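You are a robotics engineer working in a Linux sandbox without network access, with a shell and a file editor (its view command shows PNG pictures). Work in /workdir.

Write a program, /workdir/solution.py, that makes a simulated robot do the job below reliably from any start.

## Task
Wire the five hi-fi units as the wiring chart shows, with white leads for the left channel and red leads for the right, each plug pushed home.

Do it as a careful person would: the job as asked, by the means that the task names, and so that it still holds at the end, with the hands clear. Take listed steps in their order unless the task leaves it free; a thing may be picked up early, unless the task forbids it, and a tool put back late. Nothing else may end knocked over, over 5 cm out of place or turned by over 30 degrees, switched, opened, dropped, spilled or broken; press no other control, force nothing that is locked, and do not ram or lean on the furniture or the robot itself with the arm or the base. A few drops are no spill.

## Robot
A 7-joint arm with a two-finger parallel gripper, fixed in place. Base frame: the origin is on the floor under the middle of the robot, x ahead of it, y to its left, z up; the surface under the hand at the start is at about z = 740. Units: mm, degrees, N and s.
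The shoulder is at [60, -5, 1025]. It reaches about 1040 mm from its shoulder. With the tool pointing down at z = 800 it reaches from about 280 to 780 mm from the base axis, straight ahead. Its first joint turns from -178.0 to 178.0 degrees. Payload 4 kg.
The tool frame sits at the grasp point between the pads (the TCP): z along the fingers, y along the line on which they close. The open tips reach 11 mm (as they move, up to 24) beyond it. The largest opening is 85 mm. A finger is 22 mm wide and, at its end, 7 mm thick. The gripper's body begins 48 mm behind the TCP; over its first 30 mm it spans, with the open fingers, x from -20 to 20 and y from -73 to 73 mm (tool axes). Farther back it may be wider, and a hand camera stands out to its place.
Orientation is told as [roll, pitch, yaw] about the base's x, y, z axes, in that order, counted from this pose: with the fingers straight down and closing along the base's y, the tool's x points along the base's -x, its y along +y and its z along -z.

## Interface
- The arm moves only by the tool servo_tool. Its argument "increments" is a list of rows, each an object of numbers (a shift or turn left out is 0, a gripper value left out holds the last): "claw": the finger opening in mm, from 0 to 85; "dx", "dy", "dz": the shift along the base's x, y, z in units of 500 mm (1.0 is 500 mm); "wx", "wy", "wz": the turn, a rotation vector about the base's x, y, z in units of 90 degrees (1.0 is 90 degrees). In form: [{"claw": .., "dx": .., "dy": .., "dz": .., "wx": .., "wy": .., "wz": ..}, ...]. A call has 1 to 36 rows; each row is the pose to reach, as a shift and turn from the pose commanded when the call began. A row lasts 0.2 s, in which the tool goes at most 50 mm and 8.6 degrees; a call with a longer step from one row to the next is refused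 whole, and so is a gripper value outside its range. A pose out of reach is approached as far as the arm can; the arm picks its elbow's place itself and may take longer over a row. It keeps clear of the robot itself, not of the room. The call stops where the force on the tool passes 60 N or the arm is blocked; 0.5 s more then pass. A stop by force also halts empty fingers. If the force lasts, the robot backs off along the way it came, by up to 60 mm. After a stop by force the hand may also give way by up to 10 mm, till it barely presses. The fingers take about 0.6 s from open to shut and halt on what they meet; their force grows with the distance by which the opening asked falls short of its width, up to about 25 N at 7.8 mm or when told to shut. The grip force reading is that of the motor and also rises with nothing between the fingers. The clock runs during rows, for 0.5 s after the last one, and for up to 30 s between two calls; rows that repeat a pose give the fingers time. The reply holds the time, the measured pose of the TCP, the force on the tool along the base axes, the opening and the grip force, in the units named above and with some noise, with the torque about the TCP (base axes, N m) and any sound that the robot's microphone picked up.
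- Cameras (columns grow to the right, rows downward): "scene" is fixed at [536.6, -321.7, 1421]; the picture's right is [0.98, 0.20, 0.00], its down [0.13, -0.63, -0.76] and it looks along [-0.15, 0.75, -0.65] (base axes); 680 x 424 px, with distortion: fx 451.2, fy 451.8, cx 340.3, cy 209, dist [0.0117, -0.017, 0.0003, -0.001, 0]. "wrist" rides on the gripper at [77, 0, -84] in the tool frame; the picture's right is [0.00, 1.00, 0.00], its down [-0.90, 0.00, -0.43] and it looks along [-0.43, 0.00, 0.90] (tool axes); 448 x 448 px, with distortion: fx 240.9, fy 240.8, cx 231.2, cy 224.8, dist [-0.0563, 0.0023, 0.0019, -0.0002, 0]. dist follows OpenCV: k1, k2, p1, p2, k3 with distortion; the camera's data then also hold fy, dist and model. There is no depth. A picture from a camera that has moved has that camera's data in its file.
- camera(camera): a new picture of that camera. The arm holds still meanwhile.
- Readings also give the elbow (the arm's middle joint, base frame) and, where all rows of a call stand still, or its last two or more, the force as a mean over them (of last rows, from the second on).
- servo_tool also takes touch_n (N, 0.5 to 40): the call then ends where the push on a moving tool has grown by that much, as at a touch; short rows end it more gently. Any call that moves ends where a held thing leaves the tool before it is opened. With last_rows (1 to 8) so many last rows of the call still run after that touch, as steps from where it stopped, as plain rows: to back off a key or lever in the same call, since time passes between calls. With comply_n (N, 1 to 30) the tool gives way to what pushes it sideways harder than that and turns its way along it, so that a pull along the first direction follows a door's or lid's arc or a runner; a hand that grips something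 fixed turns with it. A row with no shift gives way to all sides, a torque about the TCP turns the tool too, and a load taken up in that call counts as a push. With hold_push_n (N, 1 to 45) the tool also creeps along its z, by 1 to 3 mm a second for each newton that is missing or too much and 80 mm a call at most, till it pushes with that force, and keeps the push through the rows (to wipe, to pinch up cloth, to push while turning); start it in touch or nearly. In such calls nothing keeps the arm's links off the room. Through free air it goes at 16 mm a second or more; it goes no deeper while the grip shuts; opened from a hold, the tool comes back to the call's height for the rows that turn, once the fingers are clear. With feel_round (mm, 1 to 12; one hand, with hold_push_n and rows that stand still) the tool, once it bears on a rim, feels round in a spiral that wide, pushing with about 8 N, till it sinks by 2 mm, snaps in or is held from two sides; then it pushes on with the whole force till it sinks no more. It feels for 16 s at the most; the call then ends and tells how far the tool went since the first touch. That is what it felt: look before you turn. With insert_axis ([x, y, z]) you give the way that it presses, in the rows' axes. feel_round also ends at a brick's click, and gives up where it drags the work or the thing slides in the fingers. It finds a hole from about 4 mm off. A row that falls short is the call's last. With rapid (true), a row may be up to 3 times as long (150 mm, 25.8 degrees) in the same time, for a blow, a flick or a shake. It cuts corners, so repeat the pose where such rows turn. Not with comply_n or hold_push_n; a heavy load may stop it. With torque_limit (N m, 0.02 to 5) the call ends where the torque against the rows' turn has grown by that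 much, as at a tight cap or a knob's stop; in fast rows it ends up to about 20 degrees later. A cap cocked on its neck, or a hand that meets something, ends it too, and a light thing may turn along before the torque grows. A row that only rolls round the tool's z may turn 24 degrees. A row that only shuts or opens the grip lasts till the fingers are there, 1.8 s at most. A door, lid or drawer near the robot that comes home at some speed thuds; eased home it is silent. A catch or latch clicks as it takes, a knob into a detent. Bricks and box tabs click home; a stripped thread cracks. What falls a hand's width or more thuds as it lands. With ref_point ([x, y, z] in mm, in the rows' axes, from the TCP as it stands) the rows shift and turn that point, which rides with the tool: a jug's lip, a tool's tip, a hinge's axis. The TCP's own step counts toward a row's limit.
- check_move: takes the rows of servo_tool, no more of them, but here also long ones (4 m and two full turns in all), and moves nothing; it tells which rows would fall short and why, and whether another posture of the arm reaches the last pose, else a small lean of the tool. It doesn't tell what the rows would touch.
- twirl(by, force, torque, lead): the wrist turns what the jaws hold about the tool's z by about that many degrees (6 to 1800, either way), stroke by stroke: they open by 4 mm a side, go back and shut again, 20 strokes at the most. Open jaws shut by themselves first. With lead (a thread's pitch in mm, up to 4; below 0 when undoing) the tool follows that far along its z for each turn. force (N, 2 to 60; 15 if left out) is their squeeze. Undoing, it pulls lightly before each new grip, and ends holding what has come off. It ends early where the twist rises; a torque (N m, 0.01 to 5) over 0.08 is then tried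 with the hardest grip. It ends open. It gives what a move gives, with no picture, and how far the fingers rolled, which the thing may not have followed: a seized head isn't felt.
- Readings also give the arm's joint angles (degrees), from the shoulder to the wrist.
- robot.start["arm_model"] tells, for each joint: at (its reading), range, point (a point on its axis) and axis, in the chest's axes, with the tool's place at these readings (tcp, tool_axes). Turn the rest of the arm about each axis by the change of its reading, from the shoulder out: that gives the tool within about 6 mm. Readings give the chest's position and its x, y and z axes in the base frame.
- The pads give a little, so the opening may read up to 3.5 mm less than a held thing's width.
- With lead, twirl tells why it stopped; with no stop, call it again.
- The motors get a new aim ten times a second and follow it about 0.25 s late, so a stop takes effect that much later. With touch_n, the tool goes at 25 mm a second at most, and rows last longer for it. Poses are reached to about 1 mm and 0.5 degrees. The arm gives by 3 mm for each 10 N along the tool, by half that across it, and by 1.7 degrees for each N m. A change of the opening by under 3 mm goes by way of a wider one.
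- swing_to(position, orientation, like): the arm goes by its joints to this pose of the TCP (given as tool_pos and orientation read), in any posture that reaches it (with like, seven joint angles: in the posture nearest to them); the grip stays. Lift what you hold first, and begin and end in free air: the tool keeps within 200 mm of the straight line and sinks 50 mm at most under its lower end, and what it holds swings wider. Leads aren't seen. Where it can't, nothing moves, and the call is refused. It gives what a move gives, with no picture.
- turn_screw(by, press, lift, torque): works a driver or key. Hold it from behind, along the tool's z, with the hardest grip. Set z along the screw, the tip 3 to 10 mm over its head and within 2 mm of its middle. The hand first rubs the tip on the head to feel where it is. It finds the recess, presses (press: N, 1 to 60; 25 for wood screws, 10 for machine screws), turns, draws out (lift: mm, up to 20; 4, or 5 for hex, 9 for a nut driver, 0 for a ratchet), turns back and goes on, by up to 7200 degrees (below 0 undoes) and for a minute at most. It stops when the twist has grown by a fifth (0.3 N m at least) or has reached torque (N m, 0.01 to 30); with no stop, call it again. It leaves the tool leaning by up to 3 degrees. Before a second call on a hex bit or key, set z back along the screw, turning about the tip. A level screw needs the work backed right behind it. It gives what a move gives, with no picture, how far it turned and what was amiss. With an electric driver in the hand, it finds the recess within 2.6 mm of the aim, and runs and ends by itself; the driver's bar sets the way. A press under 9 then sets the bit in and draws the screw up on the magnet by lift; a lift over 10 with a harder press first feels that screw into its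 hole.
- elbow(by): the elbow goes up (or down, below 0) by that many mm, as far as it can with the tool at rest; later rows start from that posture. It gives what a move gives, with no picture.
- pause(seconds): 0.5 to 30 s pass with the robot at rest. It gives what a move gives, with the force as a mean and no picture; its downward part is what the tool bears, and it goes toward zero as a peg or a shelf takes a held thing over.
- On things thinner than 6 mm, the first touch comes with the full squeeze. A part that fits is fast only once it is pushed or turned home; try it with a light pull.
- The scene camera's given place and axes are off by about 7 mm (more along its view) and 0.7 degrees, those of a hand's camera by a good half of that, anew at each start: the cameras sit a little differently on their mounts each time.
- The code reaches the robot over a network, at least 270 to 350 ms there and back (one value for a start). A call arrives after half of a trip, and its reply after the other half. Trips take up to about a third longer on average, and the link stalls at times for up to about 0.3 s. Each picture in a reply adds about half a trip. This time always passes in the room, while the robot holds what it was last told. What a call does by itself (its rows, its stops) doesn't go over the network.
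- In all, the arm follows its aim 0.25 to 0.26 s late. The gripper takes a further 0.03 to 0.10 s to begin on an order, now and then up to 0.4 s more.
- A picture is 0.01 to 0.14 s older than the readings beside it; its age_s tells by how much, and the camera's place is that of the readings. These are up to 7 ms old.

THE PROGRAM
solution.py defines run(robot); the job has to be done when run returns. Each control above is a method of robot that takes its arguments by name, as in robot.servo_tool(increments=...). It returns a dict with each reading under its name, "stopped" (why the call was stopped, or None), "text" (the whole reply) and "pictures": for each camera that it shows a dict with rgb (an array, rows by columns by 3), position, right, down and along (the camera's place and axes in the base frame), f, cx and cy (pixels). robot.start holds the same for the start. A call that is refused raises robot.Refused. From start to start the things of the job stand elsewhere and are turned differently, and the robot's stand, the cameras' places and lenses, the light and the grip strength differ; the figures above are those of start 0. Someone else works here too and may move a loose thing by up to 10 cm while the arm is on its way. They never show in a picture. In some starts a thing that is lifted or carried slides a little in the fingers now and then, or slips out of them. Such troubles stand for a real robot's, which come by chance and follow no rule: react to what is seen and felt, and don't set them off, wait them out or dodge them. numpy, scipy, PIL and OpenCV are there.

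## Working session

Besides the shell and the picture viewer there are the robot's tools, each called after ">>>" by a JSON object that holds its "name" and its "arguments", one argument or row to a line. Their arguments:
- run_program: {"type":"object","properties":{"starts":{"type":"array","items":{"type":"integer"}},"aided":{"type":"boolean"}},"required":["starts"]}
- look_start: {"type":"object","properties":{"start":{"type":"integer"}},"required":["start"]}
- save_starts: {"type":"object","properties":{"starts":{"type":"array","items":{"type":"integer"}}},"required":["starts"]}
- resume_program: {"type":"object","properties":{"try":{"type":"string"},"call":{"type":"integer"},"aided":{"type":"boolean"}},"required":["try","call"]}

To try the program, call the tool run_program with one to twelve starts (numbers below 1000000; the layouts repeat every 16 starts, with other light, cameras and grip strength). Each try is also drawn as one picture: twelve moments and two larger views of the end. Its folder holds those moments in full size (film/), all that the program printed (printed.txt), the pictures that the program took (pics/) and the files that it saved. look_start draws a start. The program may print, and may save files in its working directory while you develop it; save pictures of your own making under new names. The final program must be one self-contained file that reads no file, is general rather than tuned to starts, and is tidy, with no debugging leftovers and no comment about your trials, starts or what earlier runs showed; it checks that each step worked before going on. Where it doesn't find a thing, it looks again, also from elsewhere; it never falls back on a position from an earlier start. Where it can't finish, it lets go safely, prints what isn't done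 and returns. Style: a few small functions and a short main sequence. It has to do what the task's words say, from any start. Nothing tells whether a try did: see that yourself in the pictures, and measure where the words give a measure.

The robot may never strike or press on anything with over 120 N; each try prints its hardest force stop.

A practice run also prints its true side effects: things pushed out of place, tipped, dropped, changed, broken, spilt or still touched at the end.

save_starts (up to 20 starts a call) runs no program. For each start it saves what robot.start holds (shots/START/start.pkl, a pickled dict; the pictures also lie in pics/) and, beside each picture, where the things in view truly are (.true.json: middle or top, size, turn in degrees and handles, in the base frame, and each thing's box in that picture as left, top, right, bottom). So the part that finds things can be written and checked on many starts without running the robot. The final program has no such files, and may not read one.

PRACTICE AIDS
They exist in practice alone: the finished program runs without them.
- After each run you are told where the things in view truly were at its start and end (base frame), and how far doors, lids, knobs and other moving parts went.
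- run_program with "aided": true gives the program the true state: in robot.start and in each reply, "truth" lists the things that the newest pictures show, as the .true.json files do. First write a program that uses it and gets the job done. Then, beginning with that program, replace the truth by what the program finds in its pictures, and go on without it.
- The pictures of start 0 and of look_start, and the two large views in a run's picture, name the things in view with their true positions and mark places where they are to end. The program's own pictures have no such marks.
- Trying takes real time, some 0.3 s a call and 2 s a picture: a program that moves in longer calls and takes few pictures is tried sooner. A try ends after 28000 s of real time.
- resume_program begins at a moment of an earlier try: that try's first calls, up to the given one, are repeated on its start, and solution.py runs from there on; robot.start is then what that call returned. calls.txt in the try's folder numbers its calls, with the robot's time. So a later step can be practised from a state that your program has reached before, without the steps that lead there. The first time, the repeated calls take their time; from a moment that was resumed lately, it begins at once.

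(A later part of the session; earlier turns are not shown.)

```bash
cd /workdir && cat dev/log.py src/f_main.py; cat dev/sum.sh dev/ed.py; ls; ls tries 2>/dev/null | tail
```

```text
# ---- development only: logs calls
import pickle as _pk, time as _tm
_f=open('log.txt','w',buffering=1); say=print
def print(*a,**k): say(*a,**k,file=_f)
class _Log:
    def __init__(s,r): s._r=r; s.start=r.start; s.Refused=r.Refused; s.n=0; s.pics=[]
    def __getattr__(s,k):
        f=getattr(s._r,k)
        def g(**a):
            t=_tm.time(); r=f(**a)
            s.n+=1; _CALL[0]=s.n
            if k=='camera': s.pics.append(s.n); print('  #%d pic'%s.n)
            elif k=='check_move':
                if 'every row' not in r['text']: print('  check:',r['text'].replace('\n',' | ')[:300])
            else:
                x=[l for l in r['text'].split('\n') if l.startswith(('stopped','heard')) or ':' not in l or l.split(':')[0] not in ('time_s','tool_pos','orientation','contact_force','torque','finger_gap','gripper_force','joint angles','elbow',"joints allow a turn about the tool's z of",'chest position','chest axes','mean force')]
                print('  #%d %s t=%.0f'%(s.n,k,r['time_s']),r['tool_pos'],r['orientation'],'F',r.get('mean force',r['contact_force']),'gap',r['finger_gap'],'q',[int(q) for q in r['joint angles']],' | '.join(x)[:200])
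            return r
        return g
_D={'hand':[],'survey':[],'land':[]}; _N=[0]; _CALL=[0]
def _dump(): _pk.dump(_D,open('d.pkl','wb'))
def _dbg_rack(arm,sockets):
    _D.update(frame=tuple(arm.frame),mount=arm.mount,sockets=sockets); print('RACK',arm.frame.origin.round(1),round(heading(arm.frame.axes[:,0]),2),arm.mount.round(2),list(sockets.values())[0].round(1)); _dump()
def _dbg_hand(arm,colour,held,socket):
    _D['hand'].append(dict(n=arm.robot.n,att=_N[0],colour=colour,held=tuple(held),pose=tuple(arm.pose),end=None,socket=socket,gap=arm.gap)); _dump()
def _dbg_survey(views,leads,plug):
    k=_N[0]; _D['survey'].append(dict(att=k,n=len(views),call=_CALL[0],leads=[(l.colour,[tuple(p) for p in l.loose],list(l.ends),list(l.wired)) for l in leads])); _dump()
    G=grid([60,460,744.],[-1.25,0,0],[0,-1.25,0],320,700)
    near=np.argmax([v.shows(G)/np.linalg.norm(G-v.eye,axis=-1) for v in views[:4]],0)
    im=np.choose(near[...,None],[cv2.remap(v.picture['rgb'],v.project(G).astype(np.float32),None,cv2.INTER_CUBIC) for v in views[:4]]).copy()
    px=lambda p:(int((460-p[1])/1.25),int((60-p[0])/1.25))
    for i,l in enumerate(leads):
        for p in l.loose:
            cv2.putText(im,str(i),px(p.centre+[0,-8,0]),0,.4,(0,255,0) if p is plug else (255,255,0),1); cv2.circle(im,px(p.centre),1,(0,0,255),-1); cv2.circle(im,px(p.centre+47*p.axis),1,(0,255,255),-1)
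    cv2.imwrite('s%02d.jpg'%k,im[:,:,::-1])
def _dbg_land(marks,places,foreign,own,best):
    im=cv2.remap(marks.picture['rgb'],marks.project(places).astype(np.float32),None,cv2.INTER_CUBIC)
    im=cv2.resize(im,None,fx=2,fy=2,interpolation=cv2.INTER_CUBIC); _,a,b,o=best; _D['land'].append(dict(att=_N[0],n=_CALL[0]))
    for s in (-1,1):
        c=b+40.5+s*(o/2+3.5); cv2.rectangle(im,(int(2*(c-3.5)),int(2*(a+90.5-11))),(int(2*(c+3.5)),int(2*(a+90.5+11))),(0,255,0),1)
    cv2.imwrite('l%02d.png'%_N[0],im[::-1,::-1,::-1])
# ---------------------------------------------------------------- the job

NEAR_STATIONS = [(-105, -240), (-105, 0), (-105, 240)]
WIDE_STATIONS = [(-175, -290), (-175, -100), (-175, 100), (-175, 290)]


class Lead:
    """A lead: its loose plugs, the sockets still meant for them, those wired, and what has failed on it."""

    def __init__(self, loose, ends):
        self.colour, self.loose, self.ends, self.wired = loose[0].colour, loose, ends, []
        self.attempts, self.landings, self.tows = 0, [], []


def survey(arm, stations):
    """Views of the table from these stations."""
    views = []
    for x, y in sorted(stations, key=lambda station: -station[1] * np.sign(arm.pose.origin[1] + 0.01)):
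        arm.travel(*([Pose(np.array([x - back, y, TABLE + 200.0]), turn())] for back in (0, 50)), claw=85)
        views.append(marked(arm.look()))
    return views


def plugs_in(views, taken=()):
    return distinct([plug for marks in views for plug in find_plugs(marks, taken)])


def find_leads(arm, sockets):
    """Pairs the plugs and gives each lead the line of the chart that lies nearest to it."""
    views, leads = survey(arm, WIDE_STATIONS), []
    for stations in (NEAR_STATIONS, [(-60, y) for y in (-300, -120, 120, 300)], []):
        plugs = plugs_in(views)
        if all(sum(p.colour == colour and p.score > 0.55 for p in plugs) >= 2 * len(CHART) for colour in COLOURS):
            break
        views += survey(arm, stations)
    for colour in COLOURS:
        own = [plug for plug in plugs if plug.colour == colour][:2 * len(CHART)]
        if len(own) < 2 * len(CHART):
            raise Trouble(f"not all {colour} plugs are in sight")
        pairs = sorted(pair_plugs(views, own), key=lambda pair: sum(plug.centre[1] for plug in pair))
        links = sorted(([(*end, colour) for end in link] for link in CHART),
                       key=lambda ends: sum(sockets[end][1] for end in ends))
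        leads += map(Lead, pairs, links)
    return leads


def homes(leads, sockets):
    return [sockets[end] + HOME * AHEAD for lead in leads for end in lead.wired]


def follow(leads, views, taken):
    """Gives the loose plugs their new places: each clear sighting goes to a plug, and few plugs move."""
    seen = plugs_in(views, taken)
    for colour in COLOURS:
        slots = [(lead.loose, i) for lead in leads if lead.colour == colour for i in range(len(lead.loose))]
        known, options = [loose[i] for loose, i in slots], [plug for plug in seen if plug.colour == colour]
        options += [find_again(views, plug) for plug in known
                    if all(np.linalg.norm(plug.centre - other.centre) > 11 for other in options)]
        if known:
            scores = np.array([plug.score for plug in options])
            moved = cdist([plug.centre for plug in known], [plug.centre for plug in options])
            for k, n in zip(*linear_sum_assignment(np.log(moved + 5) - 6 * ramp(scores, 0.45, 0.6) - 2 * scores)):
                loose, i = slots[k]
                if moved[k, n] > 8 or scores[n] < 0.55: print('   moved', colour, loose[i].centre[:2].round(), options[n].centre[:2].round(), round(heading(options[n].axis)), round(scores[n], 2))  #DBG
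                loose[i] = options[n]


def take_stock(arm, leads, sockets, thorough):
    """Looks where the loose plugs lie and how the wired ones sit; gives the views and the plugs that stick out."""
    def depths():
        return {end: seat_depth(views, lead.colour, sockets[end]) for lead in leads for end in lead.wired}

    views = survey(arm, NEAR_STATIONS)
    if thorough or None in depths().values():
        views += survey(arm, WIDE_STATIONS)
    seats = depths()
    print('   seats', [None if d is None else float(d) for d in seats.values()])  #DBG
    for lead in leads:
        for end in [end for end in lead.wired if seats[end] is None]:
            lead.wired.remove(end)
            lead.ends.append(end)
            lead.loose.append(Plug(lead.colour, np.array([-110, sockets[end][1], TABLE + BARREL_RADIUS]), AHEAD))
    follow(leads, views, homes(leads, sockets))
    return views, {end: depth for end, depth in seats.items() if depth is not None and depth < HOME - 4.5}


def covers(lead, other, sockets):
    """About how many of the other lead's loose plugs this one's cable will lie on, once it is wired."""
    first, second = (sockets[end][1] for end in lead.ends + lead.wired)
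    t = np.linspace(0, 1, 40)
    line = np.column_stack([-40 - (780 - 1.28 * abs(first - second)) * t * (1 - t),
                            first + (second - first) * t * t * (3 - 2 * t)])
    return sum(ramp(cdist([plug.centre[:2]], line).min(), 45, 15) for plug in other.loose)


def next_move(leads, sockets):
    """Finishes one lead before the next, which is the one that buries least. Its first plug goes to the
    socket that opens the cable's loop, so that the second plug stays where it is."""
    waiting = [lead for lead in leads if lead.ends]
    lead = min(waiting, key=lambda lead: 10 * (lead.attempts // 7) - 9 * len(lead.wired) + sum(
        covers(lead, other, sockets) - covers(other, lead, sockets) for other in waiting))

    def cost(move):
        plug, end = move
        apart = plug.centre - np.mean([p.centre for p in lead.loose], axis=0) + 1e-6
        way = sockets[end] + HOME * AHEAD - plug.centre
        crossed = apart[1] * (sockets[end][1] - np.mean([sockets[name][1] for name in lead.ends])) < 0
        return (ramp(way @ unit(apart), 35, 0) + abs(way[1]) / 400 + 0.5 * crossed
                + ramp(plug.score, 0.6, 0.3) + 3 * (not leans_for(plug)))

    return lead, *min(itertools.product(lead.loose, lead.ends), key=cost)


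def wire(arm, lead, plug, end, socket, held):
    """Carries the held plug to its socket and pushes it home. The next look over the rack checks it."""
    spot = arm.aim
    try:
        carry(arm, held, socket)
        lead.loose = [other for other in lead.loose if other is not plug]
        lead.ends.remove(end)
        lead.wired.append(end)
        plug_in(arm, lead.colour, held, socket)
    except Trouble:
        put_back(arm, spot)
        raise
    lead.attempts, lead.landings, lead.tows = 0, [], []


def advance(arm, leads, sockets, views):
    """Wires one plug, or draws it into the open if the hand cannot get at it where it lies."""
    lead, plug, end = next_move(leads, sockets)
    print('MOVE', _N[0], 't', arm.reading['time_s'], plug.colour, plug.centre[:2].round(), round(heading(plug.axis)), round(plug.score, 2), end, round(sockets[end][1]))  #DBG
    _dbg_survey(views, leads, plug)  #DBG
    lead.attempts += 1
    if leans_for(plug) and len(lead.landings) < 2:
        marks, lean = look_closely(arm, plug, sockets[end])
        seen, taken = find_again([marks], plug), homes(leads, sockets)
        if not seen.score:
            lead.landings.append(np.inf)
            raise Trouble("the plug is not where it was")
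        others = [p for p in find_plugs(marks, taken) if np.linalg.norm(p.centre - seen.centre) > 11]
        landing = plan_landing(marks, seen, lean, others + [Plug(None, home, AHEAD) for home in taken], lead.landings)
        if landing.cost < 0.45 + 0.4 * len(lead.tows):
            lead.landings.append(landing.along)
            return wire(arm, lead, plug, end, sockets[end], pick(arm, marks, seen, lean, landing))
    lead.landings = []
    tow(arm, views, plug, lead.tows)


def push_again(arm, end, socket, depth):
    held = take_hold(arm, socket, depth)
    try:
        plug_in(arm, end[2], held, socket)
    except Trouble:
        put_back(arm, hand_at([-140, socket[1]], 0, 10, 0))
        raise


def wire_all(arm, leads, sockets):
    """Works till a look over the rack shows every plug home; gives the sockets that are not done."""
    failed, undone = False, list(sockets)
    for _ in range(30):
        try:
            views, sticking_out = take_stock(arm, leads, sockets, failed)
            failed, undone = False, [*sticking_out, *(end for lead in leads for end in lead.ends)]
            if not undone:
                _dbg_survey(views, leads, None)  #DBG
                break
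            if sticking_out:
                print('AGAIN', undone[0])  #DBG
                push_again(arm, undone[0], sockets[undone[0]], sticking_out[undone[0]])
            else:
                advance(arm, leads, sockets, views)
        except Trouble as trouble:
            print(f"Trying again: {trouble}.")
            say(_N[0], 'trouble:', trouble)  #DBG
            failed = True
            let_go(arm)
        _N[0] += 1  #DBG
    return undone


def run(robot):
    robot = _Log(robot)  #DBG
    arm = Arm(robot)
    try:
        find_rack(arm)
        arm.swing(-1, True)
        sockets = measure_sockets(arm)
        _dbg_rack(arm, sockets)  #DBG
        undone = wire_all(arm, find_leads(arm, sockets), sockets)
        say('left', undone, 'moves', _N[0])  #DBG
        print("Not done: " + ", ".join(map(" ".join, undone)) if undone else "All sixteen plugs are home.")
    except Trouble as trouble:
        say('STOP', trouble)  #DBG
        print(f"The wiring is not finished: {trouble}.")
        let_go(arm)
#!/bin/bash
# sum.sh run  : one line per move
for r in "$@"; do echo; echo "== $r"; grep -E "^MOVE|^AGAIN|Trying|landing|touch |tow |pushed|slid|moved|REFUSED|swing_to|Not done|not finished" /workdir/runs/$r/log.txt | grep -v "servo_tool" | sed -E "s/#[0-9]+ swing_to.*/SWING/; s/touch ([-0-9.]+) .*/touch \1/; s/(slid \[[^]]*\]).*/\1/; s/\('([a-z]{3})[a-z]*', '([^']*)'[^)]*\)/\1\2/" | cut -c1-100 | tr '\n' ' ' | sed 's/MOVE/\n/g' | sed -E "s/ +/ /g; s/\. / /g; s/\.\]/]/g; s/\[ /[/g"; done; echo
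def sub(f,*pairs):
    s=open('/workdir/src/'+f).read()
    for a,b in pairs:
        assert a in s,(f,a)
        s=s.replace(a,b)
    open('/workdir/src/'+f,'w').write(s)
def cut(f,start,end,new):
    s=open('/workdir/src/'+f).read(); i=s.index(start); j=s.index(end,i) if end else len(s)
    open('/workdir/src/'+f,'w').write(s[:i]+new+s[j:])
build.sh
dev
pics
runs
shots
solution.py
src
src_v1
start0
```

>>> {"name": "run_program", "arguments": {
  "starts": [7,2,9,10]
}}

```text
start 7: the program ran to its end; ended at 893 s after 489 calls; force stops 0; side effects: none; picture: runs/014_start7/film.png
truly, at the start (base frame, mm): white jack lead middle [309.0, -76.0, 743.0]; white jack plug middle [433.0, -64.0, 747.0], turned 87.0 degrees; white jack plug middle [430.0, -104.0, 747.0], turned 87.0 degrees; red jack lead middle [303.0, -144.0, 743.0]; red jack plug middle [427.0, -140.0, 747.0], turned 83.0 degrees; red jack plug middle [422.0, -180.0, 747.0], turned 83.0 degrees; white jack lead middle [347.0, 135.0, 743.0]; white jack plug middle [469.0, 110.0, 747.0], turned 69.0 degrees; white jack plug middle [455.0, 72.0, 747.0], turned 69.0 degrees; red jack lead middle [353.0, -3.0, 743.0]; red jack plug middle [474.0, 25.0, 747.0], turned 94.0 degrees; red jack plug middle [477.0, -15.0, 747.0], turned 94.0 degrees; white jack lead middle [345.0, -254.0, 743.0]; white jack plug middle [466.0, -222.0, 747.0], turned 95.0 degrees; white jack plug middle [470.0, -262.0, 747.0], turned 95.0 degrees; red jack lead middle [361.0, -330.0, 743.0]
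truly, at the end (base frame, mm): white jack lead middle [415.0, -50.0, 757.0]; white jack plug middle [535.0, -3.0, 774.0], turned 90.0 degrees; white jack plug middle [535.0, -95.0, 774.0], turned 90.0 degrees; red jack lead middle [415.0, -79.0, 758.0]; red jack plug middle [535.0, -33.0, 774.0], turned 90.0 degrees; red jack plug middle [535.0, -125.0, 774.0], turned 90.0 degrees; white jack lead middle [441.0, -55.0, 768.0]; white jack plug middle [535.0, 88.0, 774.0], turned 91.0 degrees; white jack plug middle [535.0, -155.0, 774.0], turned 89.0 degrees; red jack lead middle [432.0, -65.0, 761.0]; red jack plug middle [535.0, 58.0, 774.0], turned 90.0 degrees; red jack plug middle [535.0, -185.0, 774.0], turned 90.0 degrees; white jack lead middle [423.0, -315.0, 758.0]; white jack plug middle [535.0, -215.0, 774.0], turned 91.0 degrees; white jack plug middle [535.0, -398.0, 774.0], turned 90.0 degrees; red jack lead middle [424.0, -331.0, 758.0]
8 trouble: the fingers do not hold the right thing
10 trouble: the lead is caught
18 trouble: the fingers do not hold the right thing
left [] moves 20

start 2: the program ran to its end; ended at 1252 s after 685 calls; force stops 0; side effects: none; picture: runs/014_start2/film.png
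truly, at the start (base frame, mm): white jack lead middle [357.0, -96.0, 743.0]; white jack plug middle [478.0, -66.0, 747.0], turned 95.0 degrees; white jack plug middle [481.0, -106.0, 747.0], turned 95.0 degrees; red jack lead middle [405.0, -167.0, 743.0]; red jack plug middle [527.0, -144.0, 747.0], turned 91.0 degrees; red jack plug middle [528.0, -184.0, 747.0], turned 91.0 degrees; white jack lead middle [338.0, 118.0, 743.0]; white jack plug middle [463.0, 116.0, 747.0], turned 79.0 degrees; white jack plug middle [455.0, 76.0, 747.0], turned 79.0 degrees; red jack lead middle [404.0, -31.0, 743.0]; red jack plug middle [513.0, 28.0, 747.0], turned 109.0 degrees; red jack plug middle [526.0, -10.0, 747.0], turned 109.0 degrees; white jack lead middle [369.0, -236.0, 743.0]; white jack plug middle [492.0, -216.0, 747.0], turned 90.0 degrees; white jack plug middle [492.0, -256.0, 747.0], turned 90.0 degrees; red jack lead middle [391.0, -296.0, 743.0]
truly, at the end (base frame, mm): white jack lead middle [493.0, -16.0, 754.0]; white jack plug middle [585.0, -3.0, 774.0], turned 90.0 degrees; white jack plug middle [585.0, -95.0, 774.0], turned 90.0 degrees; red jack lead middle [479.0, -112.0, 751.0]; red jack plug middle [585.0, -33.0, 774.0], turned 90.0 degrees; red jack plug middle [585.0, -125.0, 774.0], turned 90.0 degrees; white jack lead middle [487.0, -28.0, 764.0]; white jack plug middle [584.0, 88.0, 774.0], turned 89.0 degrees; white jack plug middle [585.0, -155.0, 774.0], turned 89.0 degrees; red jack lead middle [497.0, -61.0, 760.0]; red jack plug middle [585.0, 58.0, 774.0], turned 90.0 degrees; red jack plug middle [585.0, -185.0, 774.0], turned -91.0 degrees; white jack lead middle [473.0, -307.0, 758.0]; white jack plug middle [585.0,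 -215.0, 774.0], turned 91.0 degrees; white jack plug middle [585.0, -398.0, 774.0], turned 90.0 degrees; red jack lead middle [473.0, -336.0, 757.0]
13 trouble: the lead is caught
18 trouble: the fingers came down on something
19 trouble: the plug sits badly in the fingers
20 trouble: the fingers came down on something
22 trouble: the fingers came down on something
23 trouble: the fingers came down on something
24 trouble: the fingers came down on something
left [] moves 28

start 9: the program ran to its end; ended at 1222 s after 707 calls; force stops 0; side effects: none; picture: runs/014_start9/film.png
truly, at the start (base frame, mm): white jack lead middle [284.0, -322.0, 743.0]; white jack plug middle [384.0, -395.0, 747.0], turned 44.0 degrees; white jack plug middle [355.0, -423.0, 747.0], turned 44.0 degrees; red jack lead middle [263.0, -404.0, 743.0]; red jack plug middle [354.0, -489.0, 747.0], turned 37.0 degrees; red jack plug middle [322.0, -514.0, 747.0], turned 37.0 degrees; white jack lead middle [550.0, -234.0, 743.0]; white jack plug middle [645.0, -318.0, 747.0], turned 30.0 degrees; white jack plug middle [610.0, -338.0, 747.0], turned 30.0 degrees; red jack lead middle [439.0, -264.0, 743.0]; red jack plug middle [499.0, -373.0, 747.0], turned 19.0 degrees; red jack plug middle [461.0, -386.0, 747.0], turned 19.0 degrees; white jack lead middle [170.0, -449.0, 743.0]; white jack plug middle [272.0, -520.0, 747.0], turned 46.0 degrees; white jack plug middle [244.0, -549.0, 747.0], turned 46.0 degrees; red jack lead middle [114.0, -497.0, 743.0]
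truly, at the end (base frame, mm): white jack lead middle [349.0, -362.0, 750.0]; white jack plug middle [481.0, -416.0, 774.0], turned 45.0 degrees; white jack plug middle [355.0, -494.0, 747.0], turned 15.0 degrees; red jack lead middle [354.0, -376.0, 755.0]; red jack plug middle [461.0, -437.0, 774.0], turned 45.0 degrees; red jack plug middle [396.0, -502.0, 774.0], turned 44.0 degrees; white jack lead middle [385.0, -368.0, 762.0]; white jack plug middle [547.0, -351.0, 774.0], turned 45.0 degrees; white jack plug middle [375.0, -523.0, 774.0], turned 45.0 degrees; red jack lead middle [368.0, -386.0, 762.0]; red jack plug middle [525.0, -373.0, 774.0], turned 45.0 degrees; red jack plug middle [353.0, -545.0, 774.0], turned 45.0 degrees; white jack lead middle [183.0, -556.0, 760.0]; white jack plug middle [332.0, -566.0, 774.0], turned 45.0 degrees; white jack plug middle [203.0, -695.0, 774.0], turned 44.0 degrees; red jack lead middle [172.0, -568.0, 758.0]
11 trouble: the plug is not where it was
12 trouble: the plug is not where it was
14 trouble: the plug is not where it was
15 trouble: the plug is not where it was
20 trouble: the fingers came down on something
21 trouble: the fingers came down on something
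22 trouble: the fingers came down on something
23 trouble: the fingers came down on something
24 trouble: the fingers came down on something
26 trouble: the fingers came down on something
left [('selector', 'IN 1', 'white'), ('tuner', 'OUT', 'white')] moves 30

start 10: the program ran to its end; ended at 1211 s after 703 calls; force stops 2, the hardest at 67 N; side effects: hf right lead1 is still touched; picture: runs/014_start10/film.png
truly, at the start (base frame, mm): white jack lead middle [358.0, 322.0, 743.0]; white jack plug middle [435.0, 420.0, 747.0], turned 132.0 degrees; white jack plug middle [462.0, 391.0, 747.0], turned 132.0 degrees; red jack lead middle [378.0, 237.0, 743.0]; red jack plug middle [461.0, 331.0, 747.0], turned 129.0 degrees; red jack plug middle [486.0, 300.0, 747.0], turned 129.0 degrees; white jack lead middle [144.0, 399.0, 743.0]; white jack plug middle [249.0, 467.0, 747.0], turned 114.0 degrees; white jack plug middle [265.0, 430.0, 747.0], turned 114.0 degrees; red jack lead middle [291.0, 384.0, 743.0]; red jack plug middle [372.0, 478.0, 747.0], turned 130.0 degrees; red jack plug middle [398.0, 447.0, 747.0], turned 130.0 degrees; white jack lead middle [440.0, 155.0, 743.0]; white jack plug middle [511.0, 258.0, 747.0], turned 136.0 degrees; white jack plug middle [540.0, 230.0, 747.0], turned 136.0 degrees; red jack lead middle [497.0, 115.0, 743.0]
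truly, at the end (base frame, mm): white jack lead middle [363.0, 333.0, 746.0]; white jack plug middle [395.0, 466.0, 752.0], turned 166.0 degrees; white jack plug middle [479.0, 365.0, 747.0], turned 128.0 degrees; red jack lead middle [383.0, 349.0, 756.0]; red jack plug middle [437.0, 461.0, 774.0], turned 135.0 degrees; red jack plug middle [502.0, 396.0, 774.0], turned 136.0 degrees; white jack lead middle [364.0, 389.0, 762.0]; white jack plug middle [351.0, 546.0, 774.0], turned 135.0 degrees; white jack plug middle [523.0, 375.0, 774.0], turned 135.0 degrees; red jack lead middle [409.0, 399.0, 837.0]; red jack plug middle [371.0, 524.0, 774.0], turned 136.0 degrees; red jack plug middle [541.0, 352.0, 775.0], turned 132.0 degrees; white jack lead middle [556.0, 183.0, 759.0]; white jack plug middle [566.0, 332.0, 774.0], turned 135.0 degrees; white jack plug middle [695.0, 203.0, 774.0], turned 135.0 degrees; red jack lead middle [568.0, 172.0, 758.0]
9 trouble: the fingers came down on something
11 trouble: the fingers came down on something
12 trouble: the plug did not go in
13 trouble: the fingers came down on something
14 trouble: the fingers came down on something
15 trouble: the fingers came down on something
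16 trouble: the fingers came down on something
17 trouble: the plug is not where it was
22 trouble: the plug is not where it was
24 trouble: the lead is caught
25 trouble: the arm was stopped on its way
26 trouble: the arm was stopped on its way
27 trouble: the arm was stopped on its way
28 trouble: the arm was stopped on its way
29 trouble: the arm was stopped on its way
left [('selector', 'IN 1', 'white'), ('streamer', 'OUT', 'white')] moves 30
```

```bash
cd /workdir && dev/sum.sh 014_start7 014_start2 014_start9 014_start10
```

```text
== 014_start7
 SWING 
 0 t 81.2 white [-119 136] -5 0.89 strOUT 198 landing [0.0, 0.0, 0.0, 23.0, 0.0] touch 0.1 slid [-0.8 -0.1 0.8] pushed [-16.5 -0.1 -1.4] True moved white [-122 99] [-109 89] -42 0.87 
 1 t 118.6 white [-109 89] -42 0.87 selIN 1 106 landing [0.01, -3.0, 0.0, 23.0, 1.0] touch 0.2 slid [-1.2 0.1 0.4] pushed [-17 -0.1 -1.3] True 
 2 t 159.8 red [-125 63] -9 0.86 strOUT 168 landing [0.0, 0.0, 0.0, 23.0, 0.0] touch 0.1 slid [-0.2 -0.1 0.4] pushed [-17.1 -0.4 -1.2] True moved red [-131 23] [-121 24] -52 0.88 
 3 t 196.8 red [-121 24] -52 0.88 selIN 1 76 landing [0.0, 0.0, 0.0, 23.0, 1.0] touch 0.3 slid [0.2 0 0.4] pushed [-17.4 -0 -0.9] True 
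 4 t 237.4 white [-81 -219] -5 0.91 equOUT -257 landing [0.0, 0.0, 0.0, 23.0, 0.0] touch 0.2 slid [1 0.2 0.4] pushed [-15.6 -0 -0.5] True moved white [-78 -178] [-70 -175] 20 0.88 moved red [-165 -294] [-165 -294] 13 0.0 
 5 t 271.1 white [-70 -175] 20 0.88 booIN -106 landing [0.02, -3.0, -2.0, 23.0, 0.0] touch 0.1 slid [0 0.1 0.4] pushed [-16.4 0.2 -1.2] True 
 6 t 309.0 white [-82 -63] 6 0.91 equIN -197 landing [-0.0, 0.0, 0.0, 23.0, 0.0] touch 0.2 slid [-1.2 0 1.1] pushed [-17.1 0 -1 ] True 
 7 t 348.5 white [-81 -29] 42 0.94 selOUT -14 landing [0.0, 0.0, 0.0, 23.0, 0.0] touch 0.1 slid [0 0.1 0.4] pushed [-16.8 0.1 -0.6] True 
 8 t 387.1 red [-68 -108] -3 0.85 selOUT -44 landing [0.21, -53.0, 0.0, 23.0, 1.0] touch 0.2 Trying again: the fingers do not hold the right thing 
 9 t 432.4 red [-68 -108] -1 0.86 selOUT -44 landing [0.27, -32.0, 6.0, 23.0, 1.0] touch 0.1 slid [0.2 0 0 ] pushed [-16.7 0.3 -1.6] True 
 10 t 475.1 red [-71 -147] -18 0.68 equIN -227 landing [0.19, -45.0, 0.0, 23.0, 0.0] touch 0.1 Trying again: the lead is caught 
 11 t 528.3 red [-71 -148] -25 0.83 equIN -227 landing [0.0, 0.0, 0.0, 23.0, 1.0] touch 0.1 slid [0.5 0.1 0.4] pushed [-16.9 0.2 -0.6] True 
 12 t 568.6 white [-96 279] -20 0.91 selIN 2 46 landing [0.0, 0.0, 0.0, 23.0, 0.0] touch 0.1 slid [0.8 0.1 1.1] pushed [-17.4 0 -0.7] True moved white [-82 317] [-81 295] 51 0.92 
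 13 t 604.8 white [-81 295] 51 0.92 tunOUT 289 landing [0.0, 0.0, 0.0, 23.0, 0.0] touch 0.1 slid [-0.2 -0.2 0 ] pushed [-17.7 -0.1 -1.4] True 
 14 t 644.2 red [-165 -294] 18 0.91 equOUT -287 landing [0.0, 0.0, 0.0, 23.0, 0.0] touch 0.1 slid [1.2 0 0.8] pushed [-15.8 -0.1 -1.2] True moved red [-176 -255] [-154 -227] 58 0.9 
 15 t 679.1 red [-154 -227] 58 0.9 booIN -136 landing [0.01, -4.0, 0.0, 23.0, 1.0] touch 0.1 slid [1.5 0.2 0.4] pushed [-16.3 0.1 -1.1] True 
 16 t 720.1 red [-78 226] 3 0.84 tunOUT 259 landing [0.0, 0.0, 0.0, 23.0, 0.0] touch -0.0 slid [0 0.2 0.8] pushed [-17.2 -0.4 -1 ] True moved red [-74 184] [-65 183] -13 0.73 
 17 t 755.6 red [-65 183] -13 0.73 selIN 2 16 landing [0.95, -62.0, 6.0, 11.0, 1.0] tow 0.2 [-159 224 743] -31 [-248 186 743] touch 0.4 moved red [-65 183] [-149 162] -42 0.53 
 18 t 796.7 red [-149 162] -42 0.53 selIN 2 16 landing [0.2, -50.0, 0.0, 23.0, 1.0] touch -0.0 Trying again: the fingers do not hold the right thing moved red [-149 162] [-120 141] -39 0.86 
 19 t 847.9 red [-120 141] -39 0.86 selIN 2 16 landing [0.54, 2.0, -1.0, 19.0, 1.0] touch 0.3 slid [1.2 0.2 0 ] pushed [-16.7 -0.1 -0.7] True 
== 014_start2
 SWING 
 0 t 86.5 white [-125 137] 8 0.84 strOUT 200 landing [0.0, 0.0, 0.0, 23.0, 0.0] touch 0.1 slid [-0.2 0.1 0 ] pushed [-17.5 0.2 -1 ] True moved white [-121 97] [-112 94] -31 0.84 moved red [-76 188] [-58 195] 19 0.78 moved red [-89 226] [-69 234] 6 0.81 
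 1 t 123.1 white [-112 94] -31 0.84 selIN 1 108 landing [-0.0, 0.0, 0.0, 23.0, 1.0] touch 0.3 slid [0.8 0 0.4] pushed [-16.6 -0.2 -0.6] True 
 2 t 163.5 red [-76 58] 5 0.77 strOUT 170 landing [0.0, 0.0, 0.0, 23.0, 0.0] touch -0.1 slid [-0.2 -0.1 0 ] pushed [-17.3 0 -1.5] True 
 3 t 200.1 red [-72 25] -31 0.78 selIN 1 78 landing [-0.0, 0.0, 0.0, 23.0, 0.0] touch 0.3 slid [0.2 -0.4 0.8] pushed [-17.3 -0 -0.8] True 
 4 t 237.6 red [-87 -87] -9 0.87 selOUT -42 landing [-0.0, 0.0, 0.0, 23.0, 0.0] touch 0.2 slid [1 -0.1 0.4] pushed [-16.4 0.2 -0.6] True moved white [-110 -13] [-110 -16] 0 0.45 moved red [-92 -127] [-84 -132] -30 0.81 
 5 t 274.2 red [-84 -132] -30 0.81 equIN -225 landing [-0.0, 0.0, 0.0, 23.0, 0.0] touch 0.3 slid [1.2 -0.1 0.4] pushed [-16.5 -0 -0.6] True moved white [-92 -209] [-92 -209] 0 0.53 
 6 t 314.1 white [-90 -169] 0 0.88 booIN -103 landing [0.0, 0.0, 0.0, 23.0, 0.0] touch 0.2 slid [0.5 0 0.4] pushed [-16.6 0.1 -0.7] True moved white [-92 -209] [-86 -212] -26 0.45 
 7 t 353.2 white [-86 -212] -26 0.45 equOUT -255 landing [1.38, 2.0, 0.0, 23.0, 1.0] tow 0.14 [-208 -123 743] -55 [-300 -200 743] touch 0.2 moved white [-86 -212] [-96 -227] -37 0.89 
 8 t 395.2 white [-96 -227] -37 0.89 equOUT -255 landing [0.18, -26.0, -5.0, 23.0, 0.0] touch 0.2 slid [0.5 0.1 0.4] pushed [-16.6 0.1 -0.7] True 
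 9 t 437.4 white [-110 -54] 0 0.89 equIN -195 landing [0.14, -20.0, 0.0, 23.0, 1.0] touch 0.2 slid [0.8 0 0.4] pushed [-17 -0 -0.6] True moved white [-111 -13] [-119 -23] 51 0.9 
 10 t 479.8 white [-119 -23] 51 0.9 selOUT -12 landing [0.0, 0.0, 0.0, 23.0, 0.0] touch -0.0 slid [0.5 0 0.8] pushed [-15.8 -0.2 -0.7] True 
 11 t 516.2 white [-147 281] -10 0.9 selIN 2 48 landing [0.0, 0.0, 0.0, 23.0, 0.0] touch -0.0 slid [0.5 -0.1 0.4] pushed [-16.4 0.3 -1.3] True moved white [-140 321] [-143 285] 65 0.93 moved red [-57 192] [-38 207] 33 0.79 
 12 t 552.6 white [-143 285] 65 0.93 tunOUT 291 landing [0.0, 0.0, 0.0, 23.0, 0.0] touch 0.2 slid [0.2 0 0.4] pushed [-17.2 -0.3 -0.9] True 
 13 t 592.7 red [-143 -248] -9 0.84 booIN -133 landing [0.22, -60.0, 0.0, 23.0, 0.0] touch 0.1 Trying again: the lead is caught moved red [-143 -248] [-120 -250] -17 0.87 moved red [-150 -288] [-137 -297] -35 0.83 
 14 t 646.8 red [-120 -250] -17 0.87 booIN -133 landing [0.0, 0.0, 0.0, 23.0, 0.0] touch 0.1 slid [0 0 0] pushed [-17.2 0.2 -0.9] True 
 15 t 685.8 red [-133 -295] -57 0.84 equOUT -285 landing [-0.0, 0.0, 0.0, 23.0, 0.0] touch 0.1 slid [1.2 0.1 1.1] pushed [-15.6 -0.1 -0.4] True 
 16 t 723.6 red [-36 208] 33 0.78 selIN 2 18 landing [1.53, -41.0, 2.0, 11.0, 1.0] tow 0.4 [-115 159 743] 17 [-223 199 743] touch 0.6 
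 17 t 759.9 red [-40 206] 30 0.75 selIN 2 18 landing [1.1, -39.0, 1.0, 11.0, 1.0] tow 0.29 [-182 96 743] -14 [-285 176 743] touch 0.3 
 18 t 800.9 red [-40 206] 30 0.75 selIN 2 18 landing [1.21, -42.0, 2.0, 11.0, 1.0] touch 2.2 Trying again: the fingers came down on something 
 19 t 844.0 red [-40 205] 30 0.83 selIN 2 18 landing [0.75, -54.0, 1.0, 11.0, 1.0] touch 0.5 slid [8.5 2 26.2] pushed [-59.1 0.6 26.8] False slid [-2 7.6 3.4] Trying again: the plug sits badly in the fingers moved red [-110 18] [-38 278] 34 0.83 
 20 t 906.0 red [-64 229] -65 0.83 selIN 2 18 tow 1.13 [-96 277 743] -48 [-201 239 743] touch 3.7 Trying again: the fingers came down on something moved red [-64 229] [-56 232] -54 0.84 
 21 t 951.1 red [-56 232] -54 0.84 selIN 2 18 landing [0.23, 2.0, -2.0, 23.0, 1.0] touch 0.1 slid [7.8 -0.2 -6.4] pushed [-11.6 0 -3 ] True moved red [-38 277] [-31 285] 57 0.77 
 22 t 998.4 red [-31 285] 57 0.77 tunOUT 261 tow 0.51 [-63 243 743] 52 [-182 270 743] touch 4.3 Trying again: the fingers came down on something 
 23 t 1037.5 red [-30 288] 52 0.74 tunOUT 261 tow 0.9 [-147 130 743] 88 [-262 211 743] touch 4.4 Trying again: the fingers came down on something 
 24 t 1083.0 red [-29 287] 48 0.73 tunOUT 261 tow 0.98 [-115 179 743] 52 [-241 242 743] touch 4.2 Trying again: the fingers came down on something 
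 25 t 1126.5 red [-29 287] 50 0.73 tunOUT 261 tow 0.48 [-94 201 743] 48 [-225 254 743] touch 0.5 moved red [-29 287] [-29 287] 50 0.0 
 26 t 1172.5 red [-29 287] 50 0.0 tunOUT 261 tow 0.56 [-114 206 743] 56 [-246 255 743] touch 0.2 moved red [-29 287] [-86 291] 62 0.88 
 27 t 1210.5 red [-86 291] 62 0.88 tunOUT 261 landing [0.27, 2.0, 3.0, 23.0, 0.0] touch 0.1 slid [1.2 0 1.1] pushed [-17 0.2 -1 ] True 
== 014_start9
 SWING moved white [31 381] [31 381] -15 0.0 moved white [20 341] [20 341] -15 0.51 
 0 t 80.9 white [-85 -212] -3 0.91 equOUT -263 landing [0.0, 0.0, 0.0, 23.0, 0.0] touch 0.1 slid [-1 0.1 0 ] pushed [-17.8 -0.5 -0.6] True moved white [31 381] [31 381] -15 0.0 
 1 t 115.0 white [-72 -174] 21 0.88 booIN -111 landing [0.0, 0.0, 0.0, 23.0, 0.0] touch 0.2 slid [-1.5 0 -0.4] pushed [-18.1 -0.4 -0.7] True moved white [31 381] [31 381] -15 0.0 moved white [20 342] [20 342] -15 0.52 
 2 t 152.2 red [-56 52] -3 0.76 strOUT 162 landing [0.0, 0.0, 0.0, 23.0, 0.0] touch -0.0 slid [0.2 0.1 -0.4] pushed [-17.3 -0.5 -1 ] True moved white [31 381] [31 381] -15 0.0 
 3 t 188.7 red [-60 17] -27 0.76 selIN 1 70 landing [0.0, 0.0, 0.0, 23.0, 0.0] touch 0.3 slid [0.2 0.2 0 ] pushed [-17.9 -0.5 -0.5] True moved white [31 381] [31 381] -15 0.0 moved white [20 342] [20 340] -17 0.5 
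 4 t 226.3 white [-91 -71] 0 0.8 equIN -203 landing [0.0, 0.0, 0.0, 23.0, 0.0] touch 0.3 slid [0.2 -0.4 0.4] pushed [-16.5 -0.3 -1.6] True moved white [-92 -31] [-87 -37] 36 0.89 moved white [31 381] [31 381] -15 0.0 
 5 t 261.0 white [-87 -37] 36 0.89 selOUT -20 landing [0.0, 0.0, 0.0, 23.0, 0.0] touch 0.2 slid [-1.8 -0.1 0.4] pushed [-18.2 -0.8 -1.1] True moved white [31 381] [31 381] -15 0.0 
 6 t 298.0 red [-98 -105] -1 0.86 selOUT -50 landing [0.02, -6.0, 1.0, 23.0, 1.0] touch 0.2 slid [-0.2 0.2 -0.4] pushed [-18.3 -0.1 -1.2] True moved white [31 381] [31 381] -15 0.0 moved red [-98 -144] [-96 -152] -36 0.7 
 7 t 339.3 red [-96 -152] -36 0.7 equIN -233 landing [0.0, 0.0, 0.0, 23.0, 0.0] touch -0.0 slid [1.5 0 0.4] pushed [-17.2 -0.2 -0.2] True moved white [31 381] [31 381] -15 0.0 moved white [20 343] [21 341] -15 0.49 
 8 t 378.2 red [-35 240] -21 0.77 tunOUT 253 landing [0.0, 0.0, 0.0, 23.0, 0.0] touch 0.1 slid [0 0 0] pushed [-17 -0.5 -1.1] True moved white [31 381] [31 381] -15 0.0 
 9 t 414.3 red [-55 202] -12 0.83 selIN 2 10 landing [0.0, 0.0, 0.0, 23.0, 0.0] touch 0.1 slid [-1.5 0.2 1.1] pushed [-18.6 -0.6 -0.2] True moved white [31 381] [31 381] -15 0.0 
 10 t 455.7 white [-101 139] 0 0.79 strOUT 192 landing [0.3, 20.0, -3.0, 23.0, 0.0] touch 0.2 slid [-0.5 0.1 0.4] pushed [-14.4 -0.3 -2.8] True moved white [-101 99] [-101 99] 0 0.0 moved white [31 381] [31 381] -15 0.0 moved white [20 342] [20 341] -17 0.44 
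 11 t 497.6 white [-101 99] 0 0.0 selIN 1 100 Trying again: the plug is not where it was moved white [-101 99] [-101 99] 0 0.0 
 12 t 527.4 white [-101 99] 0 0.0 selIN 1 100 Trying again: the plug is not where it was moved white [-101 99] [-101 99] 0 0.0 
 13 t 560.9 white [-101 99] 0 0.0 selIN 1 100 tow 0.92 [-191 209 743] 0 [-275 124 743] touch 0.3 moved white [-101 99] [-101 99] 0 0.0 moved white [30 381] [30 381] -12 0.0 
 14 t 595.7 white [-101 99] 0 0.0 selIN 1 100 Trying again: the plug is not where it was moved white [-101 99] [-76 82] -23 0.54 
 15 t 624.6 white [-76 82] -23 0.54 selIN 1 100 Trying again: the plug is not where it was moved white [-76 82] [-77 82] -21 0.52 
 16 t 658.5 white [-77 82] -21 0.52 selIN 1 100 tow 0.73 [-209 198 743] 19 [-288 108 743] touch 0.4 moved white [-77 82] [-77 77] -12 0.48 moved white [31 381] [31 381] -12 0.0 moved white [19 341] [20 341] -15 0.54 
 17 t 694.3 white [-77 77] -12 0.48 selIN 1 100 landing [1.62, 2.0, 0.0, 23.0, 1.0] tow 0.3 [-219 148 743] -55 [-300 83 743] touch 0.5 moved white [-77 77] [-73 61] -25 0.62 moved white [31 381] [31 381] -12 0.0 moved white [20 341] [19 341] -17 0.48 
 18 t 733.0 red [-111 -302] -9 0.89 booIN -141 landing [0.0, 0.0, 0.0, 23.0, 0.0] touch -0.0 slid [-0.8 0 0 ] pushed [-16.9 -0.6 -1.4] True moved white [31 381] [31 381] -12 0.0 moved white [19 341] [21 341] -16 0.47 moved red [-122 -339] [-117 -333] -57 0.83 
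 19 t 772.3 red [-117 -333] -57 0.83 equOUT -293 landing [0.0, 0.0, 0.0, 23.0, 0.0] touch -0.0 slid [1.5 0.1 0.4] pushed [-16.9 -0.6 -0.6] True moved white [31 381] [31 381] -12 0.0 
 20 t 813.8 white [-73 61] -27 0.74 selIN 1 100 landing [0.33, 29.0, -4.0, 23.0, 0.0] touch 23.9 Trying again: the fingers came down on something 
 21 t 854.1 white [-74 61] -27 0.77 selIN 1 100 landing [0.52, 44.0, 0.0, 23.0, 0.0] touch 29.2 Trying again: the fingers came down on something moved white [19 341] [19 341] -17 0.52 
 22 t 894.7 white [-74 61] -25 0.76 selIN 1 100 tow 0.78 [-216 128 743] -23 [-300 72 743] touch 3.7 Trying again: the fingers came down on something moved white [19 341] [19 341] -15 0.54 
 23 t 938.1 white [-73 60] -25 0.77 selIN 1 100 landing [0.31, 26.0, -2.0, 23.0, 0.0] touch 23.6 Trying again: the fingers came down on something 
 24 t 979.7 white [-73 61] -27 0.81 selIN 1 100 landing [0.46, 44.0, 0.0, 23.0, 0.0] touch 29.1 Trying again: the fingers came down on something 
 25 t 1022.1 white [-73 60] -27 0.77 selIN 1 100 tow 0.84 [-183 115 743] -23 [-276 70 743] touch 0.2 moved white [30 382] [30 382] -10 0.0 moved white [19 342] [19 341] -17 0.55 
 26 t 1067.1 white [-73 59] -26 0.82 selIN 1 100 landing [0.3, 19.0, -3.0, 23.0, 0.0] touch 22.6 Trying again: the fingers came down on something 
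 27 t 1105.8 white [20 341] -15 0.57 tunOUT 283 tow 1.05 [-165 366 743] 90 [-300 225 743] touch 0.2 moved white [31 381] [-135 339] 18 0.77 moved white [20 341] [-127 248] 15 0.78 
 28 t 1151.5 white [-127 248] 15 0.78 selIN 2 40 landing [0.0, 0.0, 0.0, 23.0, 0.0] touch 0.3 slid [-0.2 -0.1 0 ] pushed [-16.6 -0.4 -1.1] True moved white [-72 60] [-48 51] -32 0.65 moved white [-135 339] [-152 277] 55 0.89 
 29 t 1191.7 white [-152 277] 55 0.89 tunOUT 283 landing [-0.0, 0.0, 0.0, 23.0, 0.0] touch 0.1 slid [-0.5 0 -0.4] pushed [-17.4 -0.2 -0.6] True Not done: selector IN 1 white, tuner OUT white 
== 014_start10
 SWING 
 0 t 85.0 white [-133 -210] -1 0.91 equOUT -255 landing [-0.0, 0.0, 0.0, 23.0, 0.0] touch 0.3 slid [-0.5 0.4 0.4] pushed [-17.8 0.2 0 ] True moved white [-132 -169] [-122 -166] 27 0.94 
 1 t 119.2 white [-122 -166] 27 0.94 booIN -104 landing [0.0, 0.0, 0.0, 23.0, 1.0] touch 0.1 slid [1.2 -0.4 -0.4] pushed [-17.8 0.2 -1 ] True 
 2 t 159.7 white [-108 -68] 0 0.92 equIN -195 landing [-0.0, 0.0, 0.0, 23.0, 0.0] touch -0.0 slid [-0.2 0.1 0 ] pushed [-17.7 0.3 -0.9] True moved white [-109 -27] [-102 -33] 42 0.93 
 3 t 196.9 white [-102 -33] 42 0.93 selOUT -12 landing [-0.0, 0.0, 0.0, 23.0, 0.0] touch 0.1 slid [-0.5 -0.2 0 ] pushed [-17.6 0.5 -0.9] True 
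 4 t 234.5 red [-98 -99] -3 0.89 selOUT -42 landing [0.02, -6.0, 2.0, 23.0, 1.0] touch 0.2 slid [-0.5 -0.1 0 ] pushed [-17.2 -0 -1.4] True moved red [-98 -136] [-96 -144] -30 0.68 
 5 t 276.5 red [-96 -144] -30 0.68 equIN -225 landing [0.03, 2.0, -2.0, 23.0, 0.0] touch 0.2 slid [0.2 -0.2 0 ] pushed [-17.4 0.2 -1.2] True 
 6 t 314.5 red [-93 61] -9 0.87 strOUT 169 landing [-0.0, 0.0, 0.0, 23.0, 0.0] touch 0.1 slid [-0.5 0 0 ] pushed [-17.5 0.4 -1.1] True moved white [-48 142] [-32 141] -15 0.86 moved red [-97 22] [-105 30] -41 0.94 
 7 t 350.9 red [-105 30] -41 0.94 selIN 1 78 landing [0.0, 0.0, 0.0, 23.0, 0.0] touch 0.1 slid [0.2 -0.4 0 ] pushed [-16.7 -0 -0.8] True 
 8 t 388.8 red [-52 229] -6 0.81 tunOUT 261 landing [0.0, 0.0, 0.0, 23.0, 0.0] touch 0.1 slid [-0.2 0 -0.4] pushed [-17.9 0.3 -0.8] True 
 9 t 425.0 red [-56 188] -12 0.83 selIN 2 18 landing [0.01, -1.0, 2.0, 23.0, 1.0] touch 19.4 Trying again: the fingers came down on something 
 10 t 464.4 red [-56 188] -13 0.84 selIN 2 18 landing [0.17, -32.0, 0.0, 23.0, 1.0] touch 0.1 slid [0.5 0 -0.4] pushed [-17.3 0.1 -0.9] True 
 11 t 509.8 white [-31 141] -14 0.84 strOUT 199 landing [0.0, 0.0, 0.0, 23.0, 0.0] touch 23.5 Trying again: the fingers came down on something 
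 12 t 548.3 white [-31 141] -13 0.86 strOUT 199 landing [0.2, -27.0, -5.0, 23.0, 0.0] touch 0.1 slid [3 6.2 22.1] pushed [-26.8 1 5.3] False slid [-1.8 0.2 4.5] pushed [-15.2 0.5 9.3] False slid [-0.2 0.2 0 ] pushed [-16.2 0.9 4.2] False slid [-0.8 -0.1 0 ] pushed [-26.2 0.5 1.1] False slid [-4 0 0.8] pushed [-6.8 0.3 9.5] False slid [-6 0.2 0 ] pushed [-16.5 -0 6.7] False Trying again: the plug did not go in moved white [-47 103] [-45 82] 15 0.77 moved white [-110 199] [-27 195] 57 0.91 
 13 t 647.8 white [-45 82] 15 0.77 selIN 1 108 tow 1.12 [-146 83 743] -17 [-233 78 743] touch 3.3 Trying again: the fingers came down on something 
 14 t 693.1 white [-45 81] 13 0.7 selIN 1 108 landing [2.14, -7.0, -3.0, 23.0, 1.0] tow 0.9 [-216 136 743] 75 [-300 74 743] touch 3.1 Trying again: the fingers came down on something 
 15 t 742.9 white [-45 81] 12 0.7 selIN 1 108 landing [2.13, -7.0, -2.0, 23.0, 1.0] tow 1.15 [-209 112 743] -47 [-300 75 743] touch 4.1 Trying again: the fingers came down on something 
 16 t 789.2 white [-45 81] 13 0.74 selIN 1 108 landing [2.15, -17.0, 0.0, 23.0, 1.0] tow 1.11 [-205 152 743] 33 [-300 73 743] touch 4.3 Trying again: the fingers came down on something 
 17 t 835.7 white [-45 81] 15 0.68 selIN 1 108 Trying again: the plug is not where it was 
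 18 t 867.8 red [-78 -307] 14 0.84 booIN -134 landing [0.0, 0.0, 0.0, 23.0, 0.0] touch -0.0 slid [-0.8 -0.2 -0.8] pushed [-19 0.3 -1.3] True moved red [-68 -347] [-67 -334] -46 0.81 
 19 t 908.7 red [-67 -334] -46 0.81 equOUT -285 landing [0.0, 0.0, 0.0, 23.0, 0.0] touch -0.1 slid [-0.5 -0.5 -0.4] pushed [-17 -0 -1] True 
 20 t 948.0 white [-146 312] -21 0.92 tunOUT 291 landing [0.0, 0.0, 0.0, 23.0, 0.0] touch 0.1 slid [-0.2 0.1 0.8] pushed [-17.1 0.5 -0.9] True moved white [-161 274] [-98 210] -36 0.7 
 21 t 983.3 white [-98 210] -36 0.7 selIN 2 48 landing [0.15, -27.0, 0.0, 23.0, 0.0] touch 0.2 slid [-0.8 -0.1 -0.4] pushed [-17.6 0.3 -0.9] True moved white [-29 195] [-30 194] 54 0.5 
 22 t 1027.0 white [-45 83] 15 0.56 selIN 1 108 Trying again: the plug is not where it was moved white [-30 194] [-30 192] 54 0.48 
 23 t 1057.8 white [-45 82] 13 0.68 selIN 1 108 tow 0.11 [-122 125 743] -45 [-228 78 743] touch 0.2 moved white [-45 82] [-45 82] 15 0.51 moved white [-30 192] [-29 194] 54 0.48 
 24 t 1094.7 white [-45 82] 15 0.51 selIN 1 108 landing [1.98, -7.0, -2.0, 23.0, 1.0] touch 0.1 Trying again: the lead is caught Trying again: the arm was stopped on its way Trying again: the arm was stopped on its way Trying again: the arm was stopped on its way Trying again: the arm was stopped on its way Trying again: the arm was stopped on its way Not done: selector IN 1 white, streamer OUT white 
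```

View /workdir/runs/014_start7/film.png

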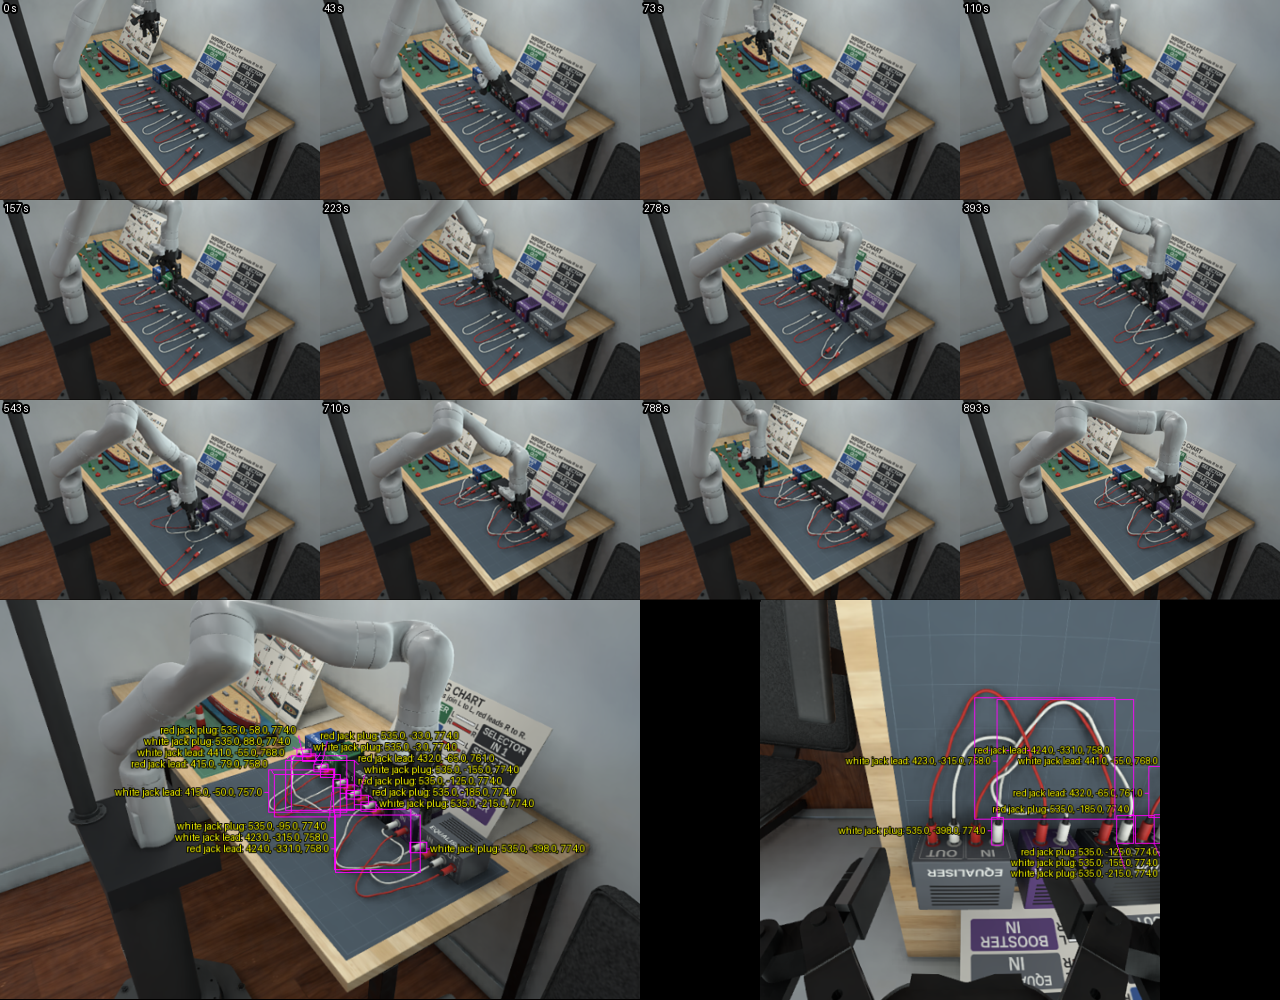

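```bash
cd /workdir && cat dev/mont.py; r=runs/014_start10; python3 dev/mont.py m.png 2 0.9 $r/s00.jpg $r/s06.jpg $r/s08.jpg $r/s09.jpg $r/s11.jpg $r/s13.jpg; r=runs/014_start9; python3 dev/mont.py m2.png 2 0.9 $r/s00.jpg $r/s08.jpg $r/s10.jpg $r/s11.jpg $r/s20.jpg $r/s29.jpg;  r=runs/014_start2; python3 dev/mont.py m3.png 2 0.9 $r/s00.jpg $r/s01.jpg $r/s07.jpg $r/s11.jpg $r/s16.jpg $r/s22.jpg; ls pics | head -30
```

```text
import sys,cv2,numpy as np
# mont.py out cols scale files...
out,cols,sc=sys.argv[1],int(sys.argv[2]),float(sys.argv[3])
ims=[]
for f in sys.argv[4:]:
    im=cv2.imread(f); im=cv2.resize(im,None,fx=sc,fy=sc,interpolation=cv2.INTER_CUBIC if sc>1 else cv2.INTER_AREA)
    cv2.putText(im,f.split('/')[-1][:-4],(4,14),0,.45,(0,255,255),1); ims.append(im)
H=max(i.shape[0] for i in ims);W=max(i.shape[1] for i in ims)
rows=-(-len(ims)//cols); M=np.zeros((H*rows,W*cols,3),np.uint8)
for k,i in enumerate(ims): M[k//cols*H:k//cols*H+i.shape[0],k%cols*W:k%cols*W+i.shape[1]]=i
cv2.imwrite('/workdir/pics/'+out,M)
h.png
l.png
m.png
m2.png
m3.png
o.png
s16.png
s17.png
s21.png
s22.png
s26.png
s30.png
scenes0.png
scenes1.png
scenes2.png
scenes3.png
w16.png
w17.png
w21.png
w22.png
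w26.png
w30.png
wrists0.png
wrists1.png
```

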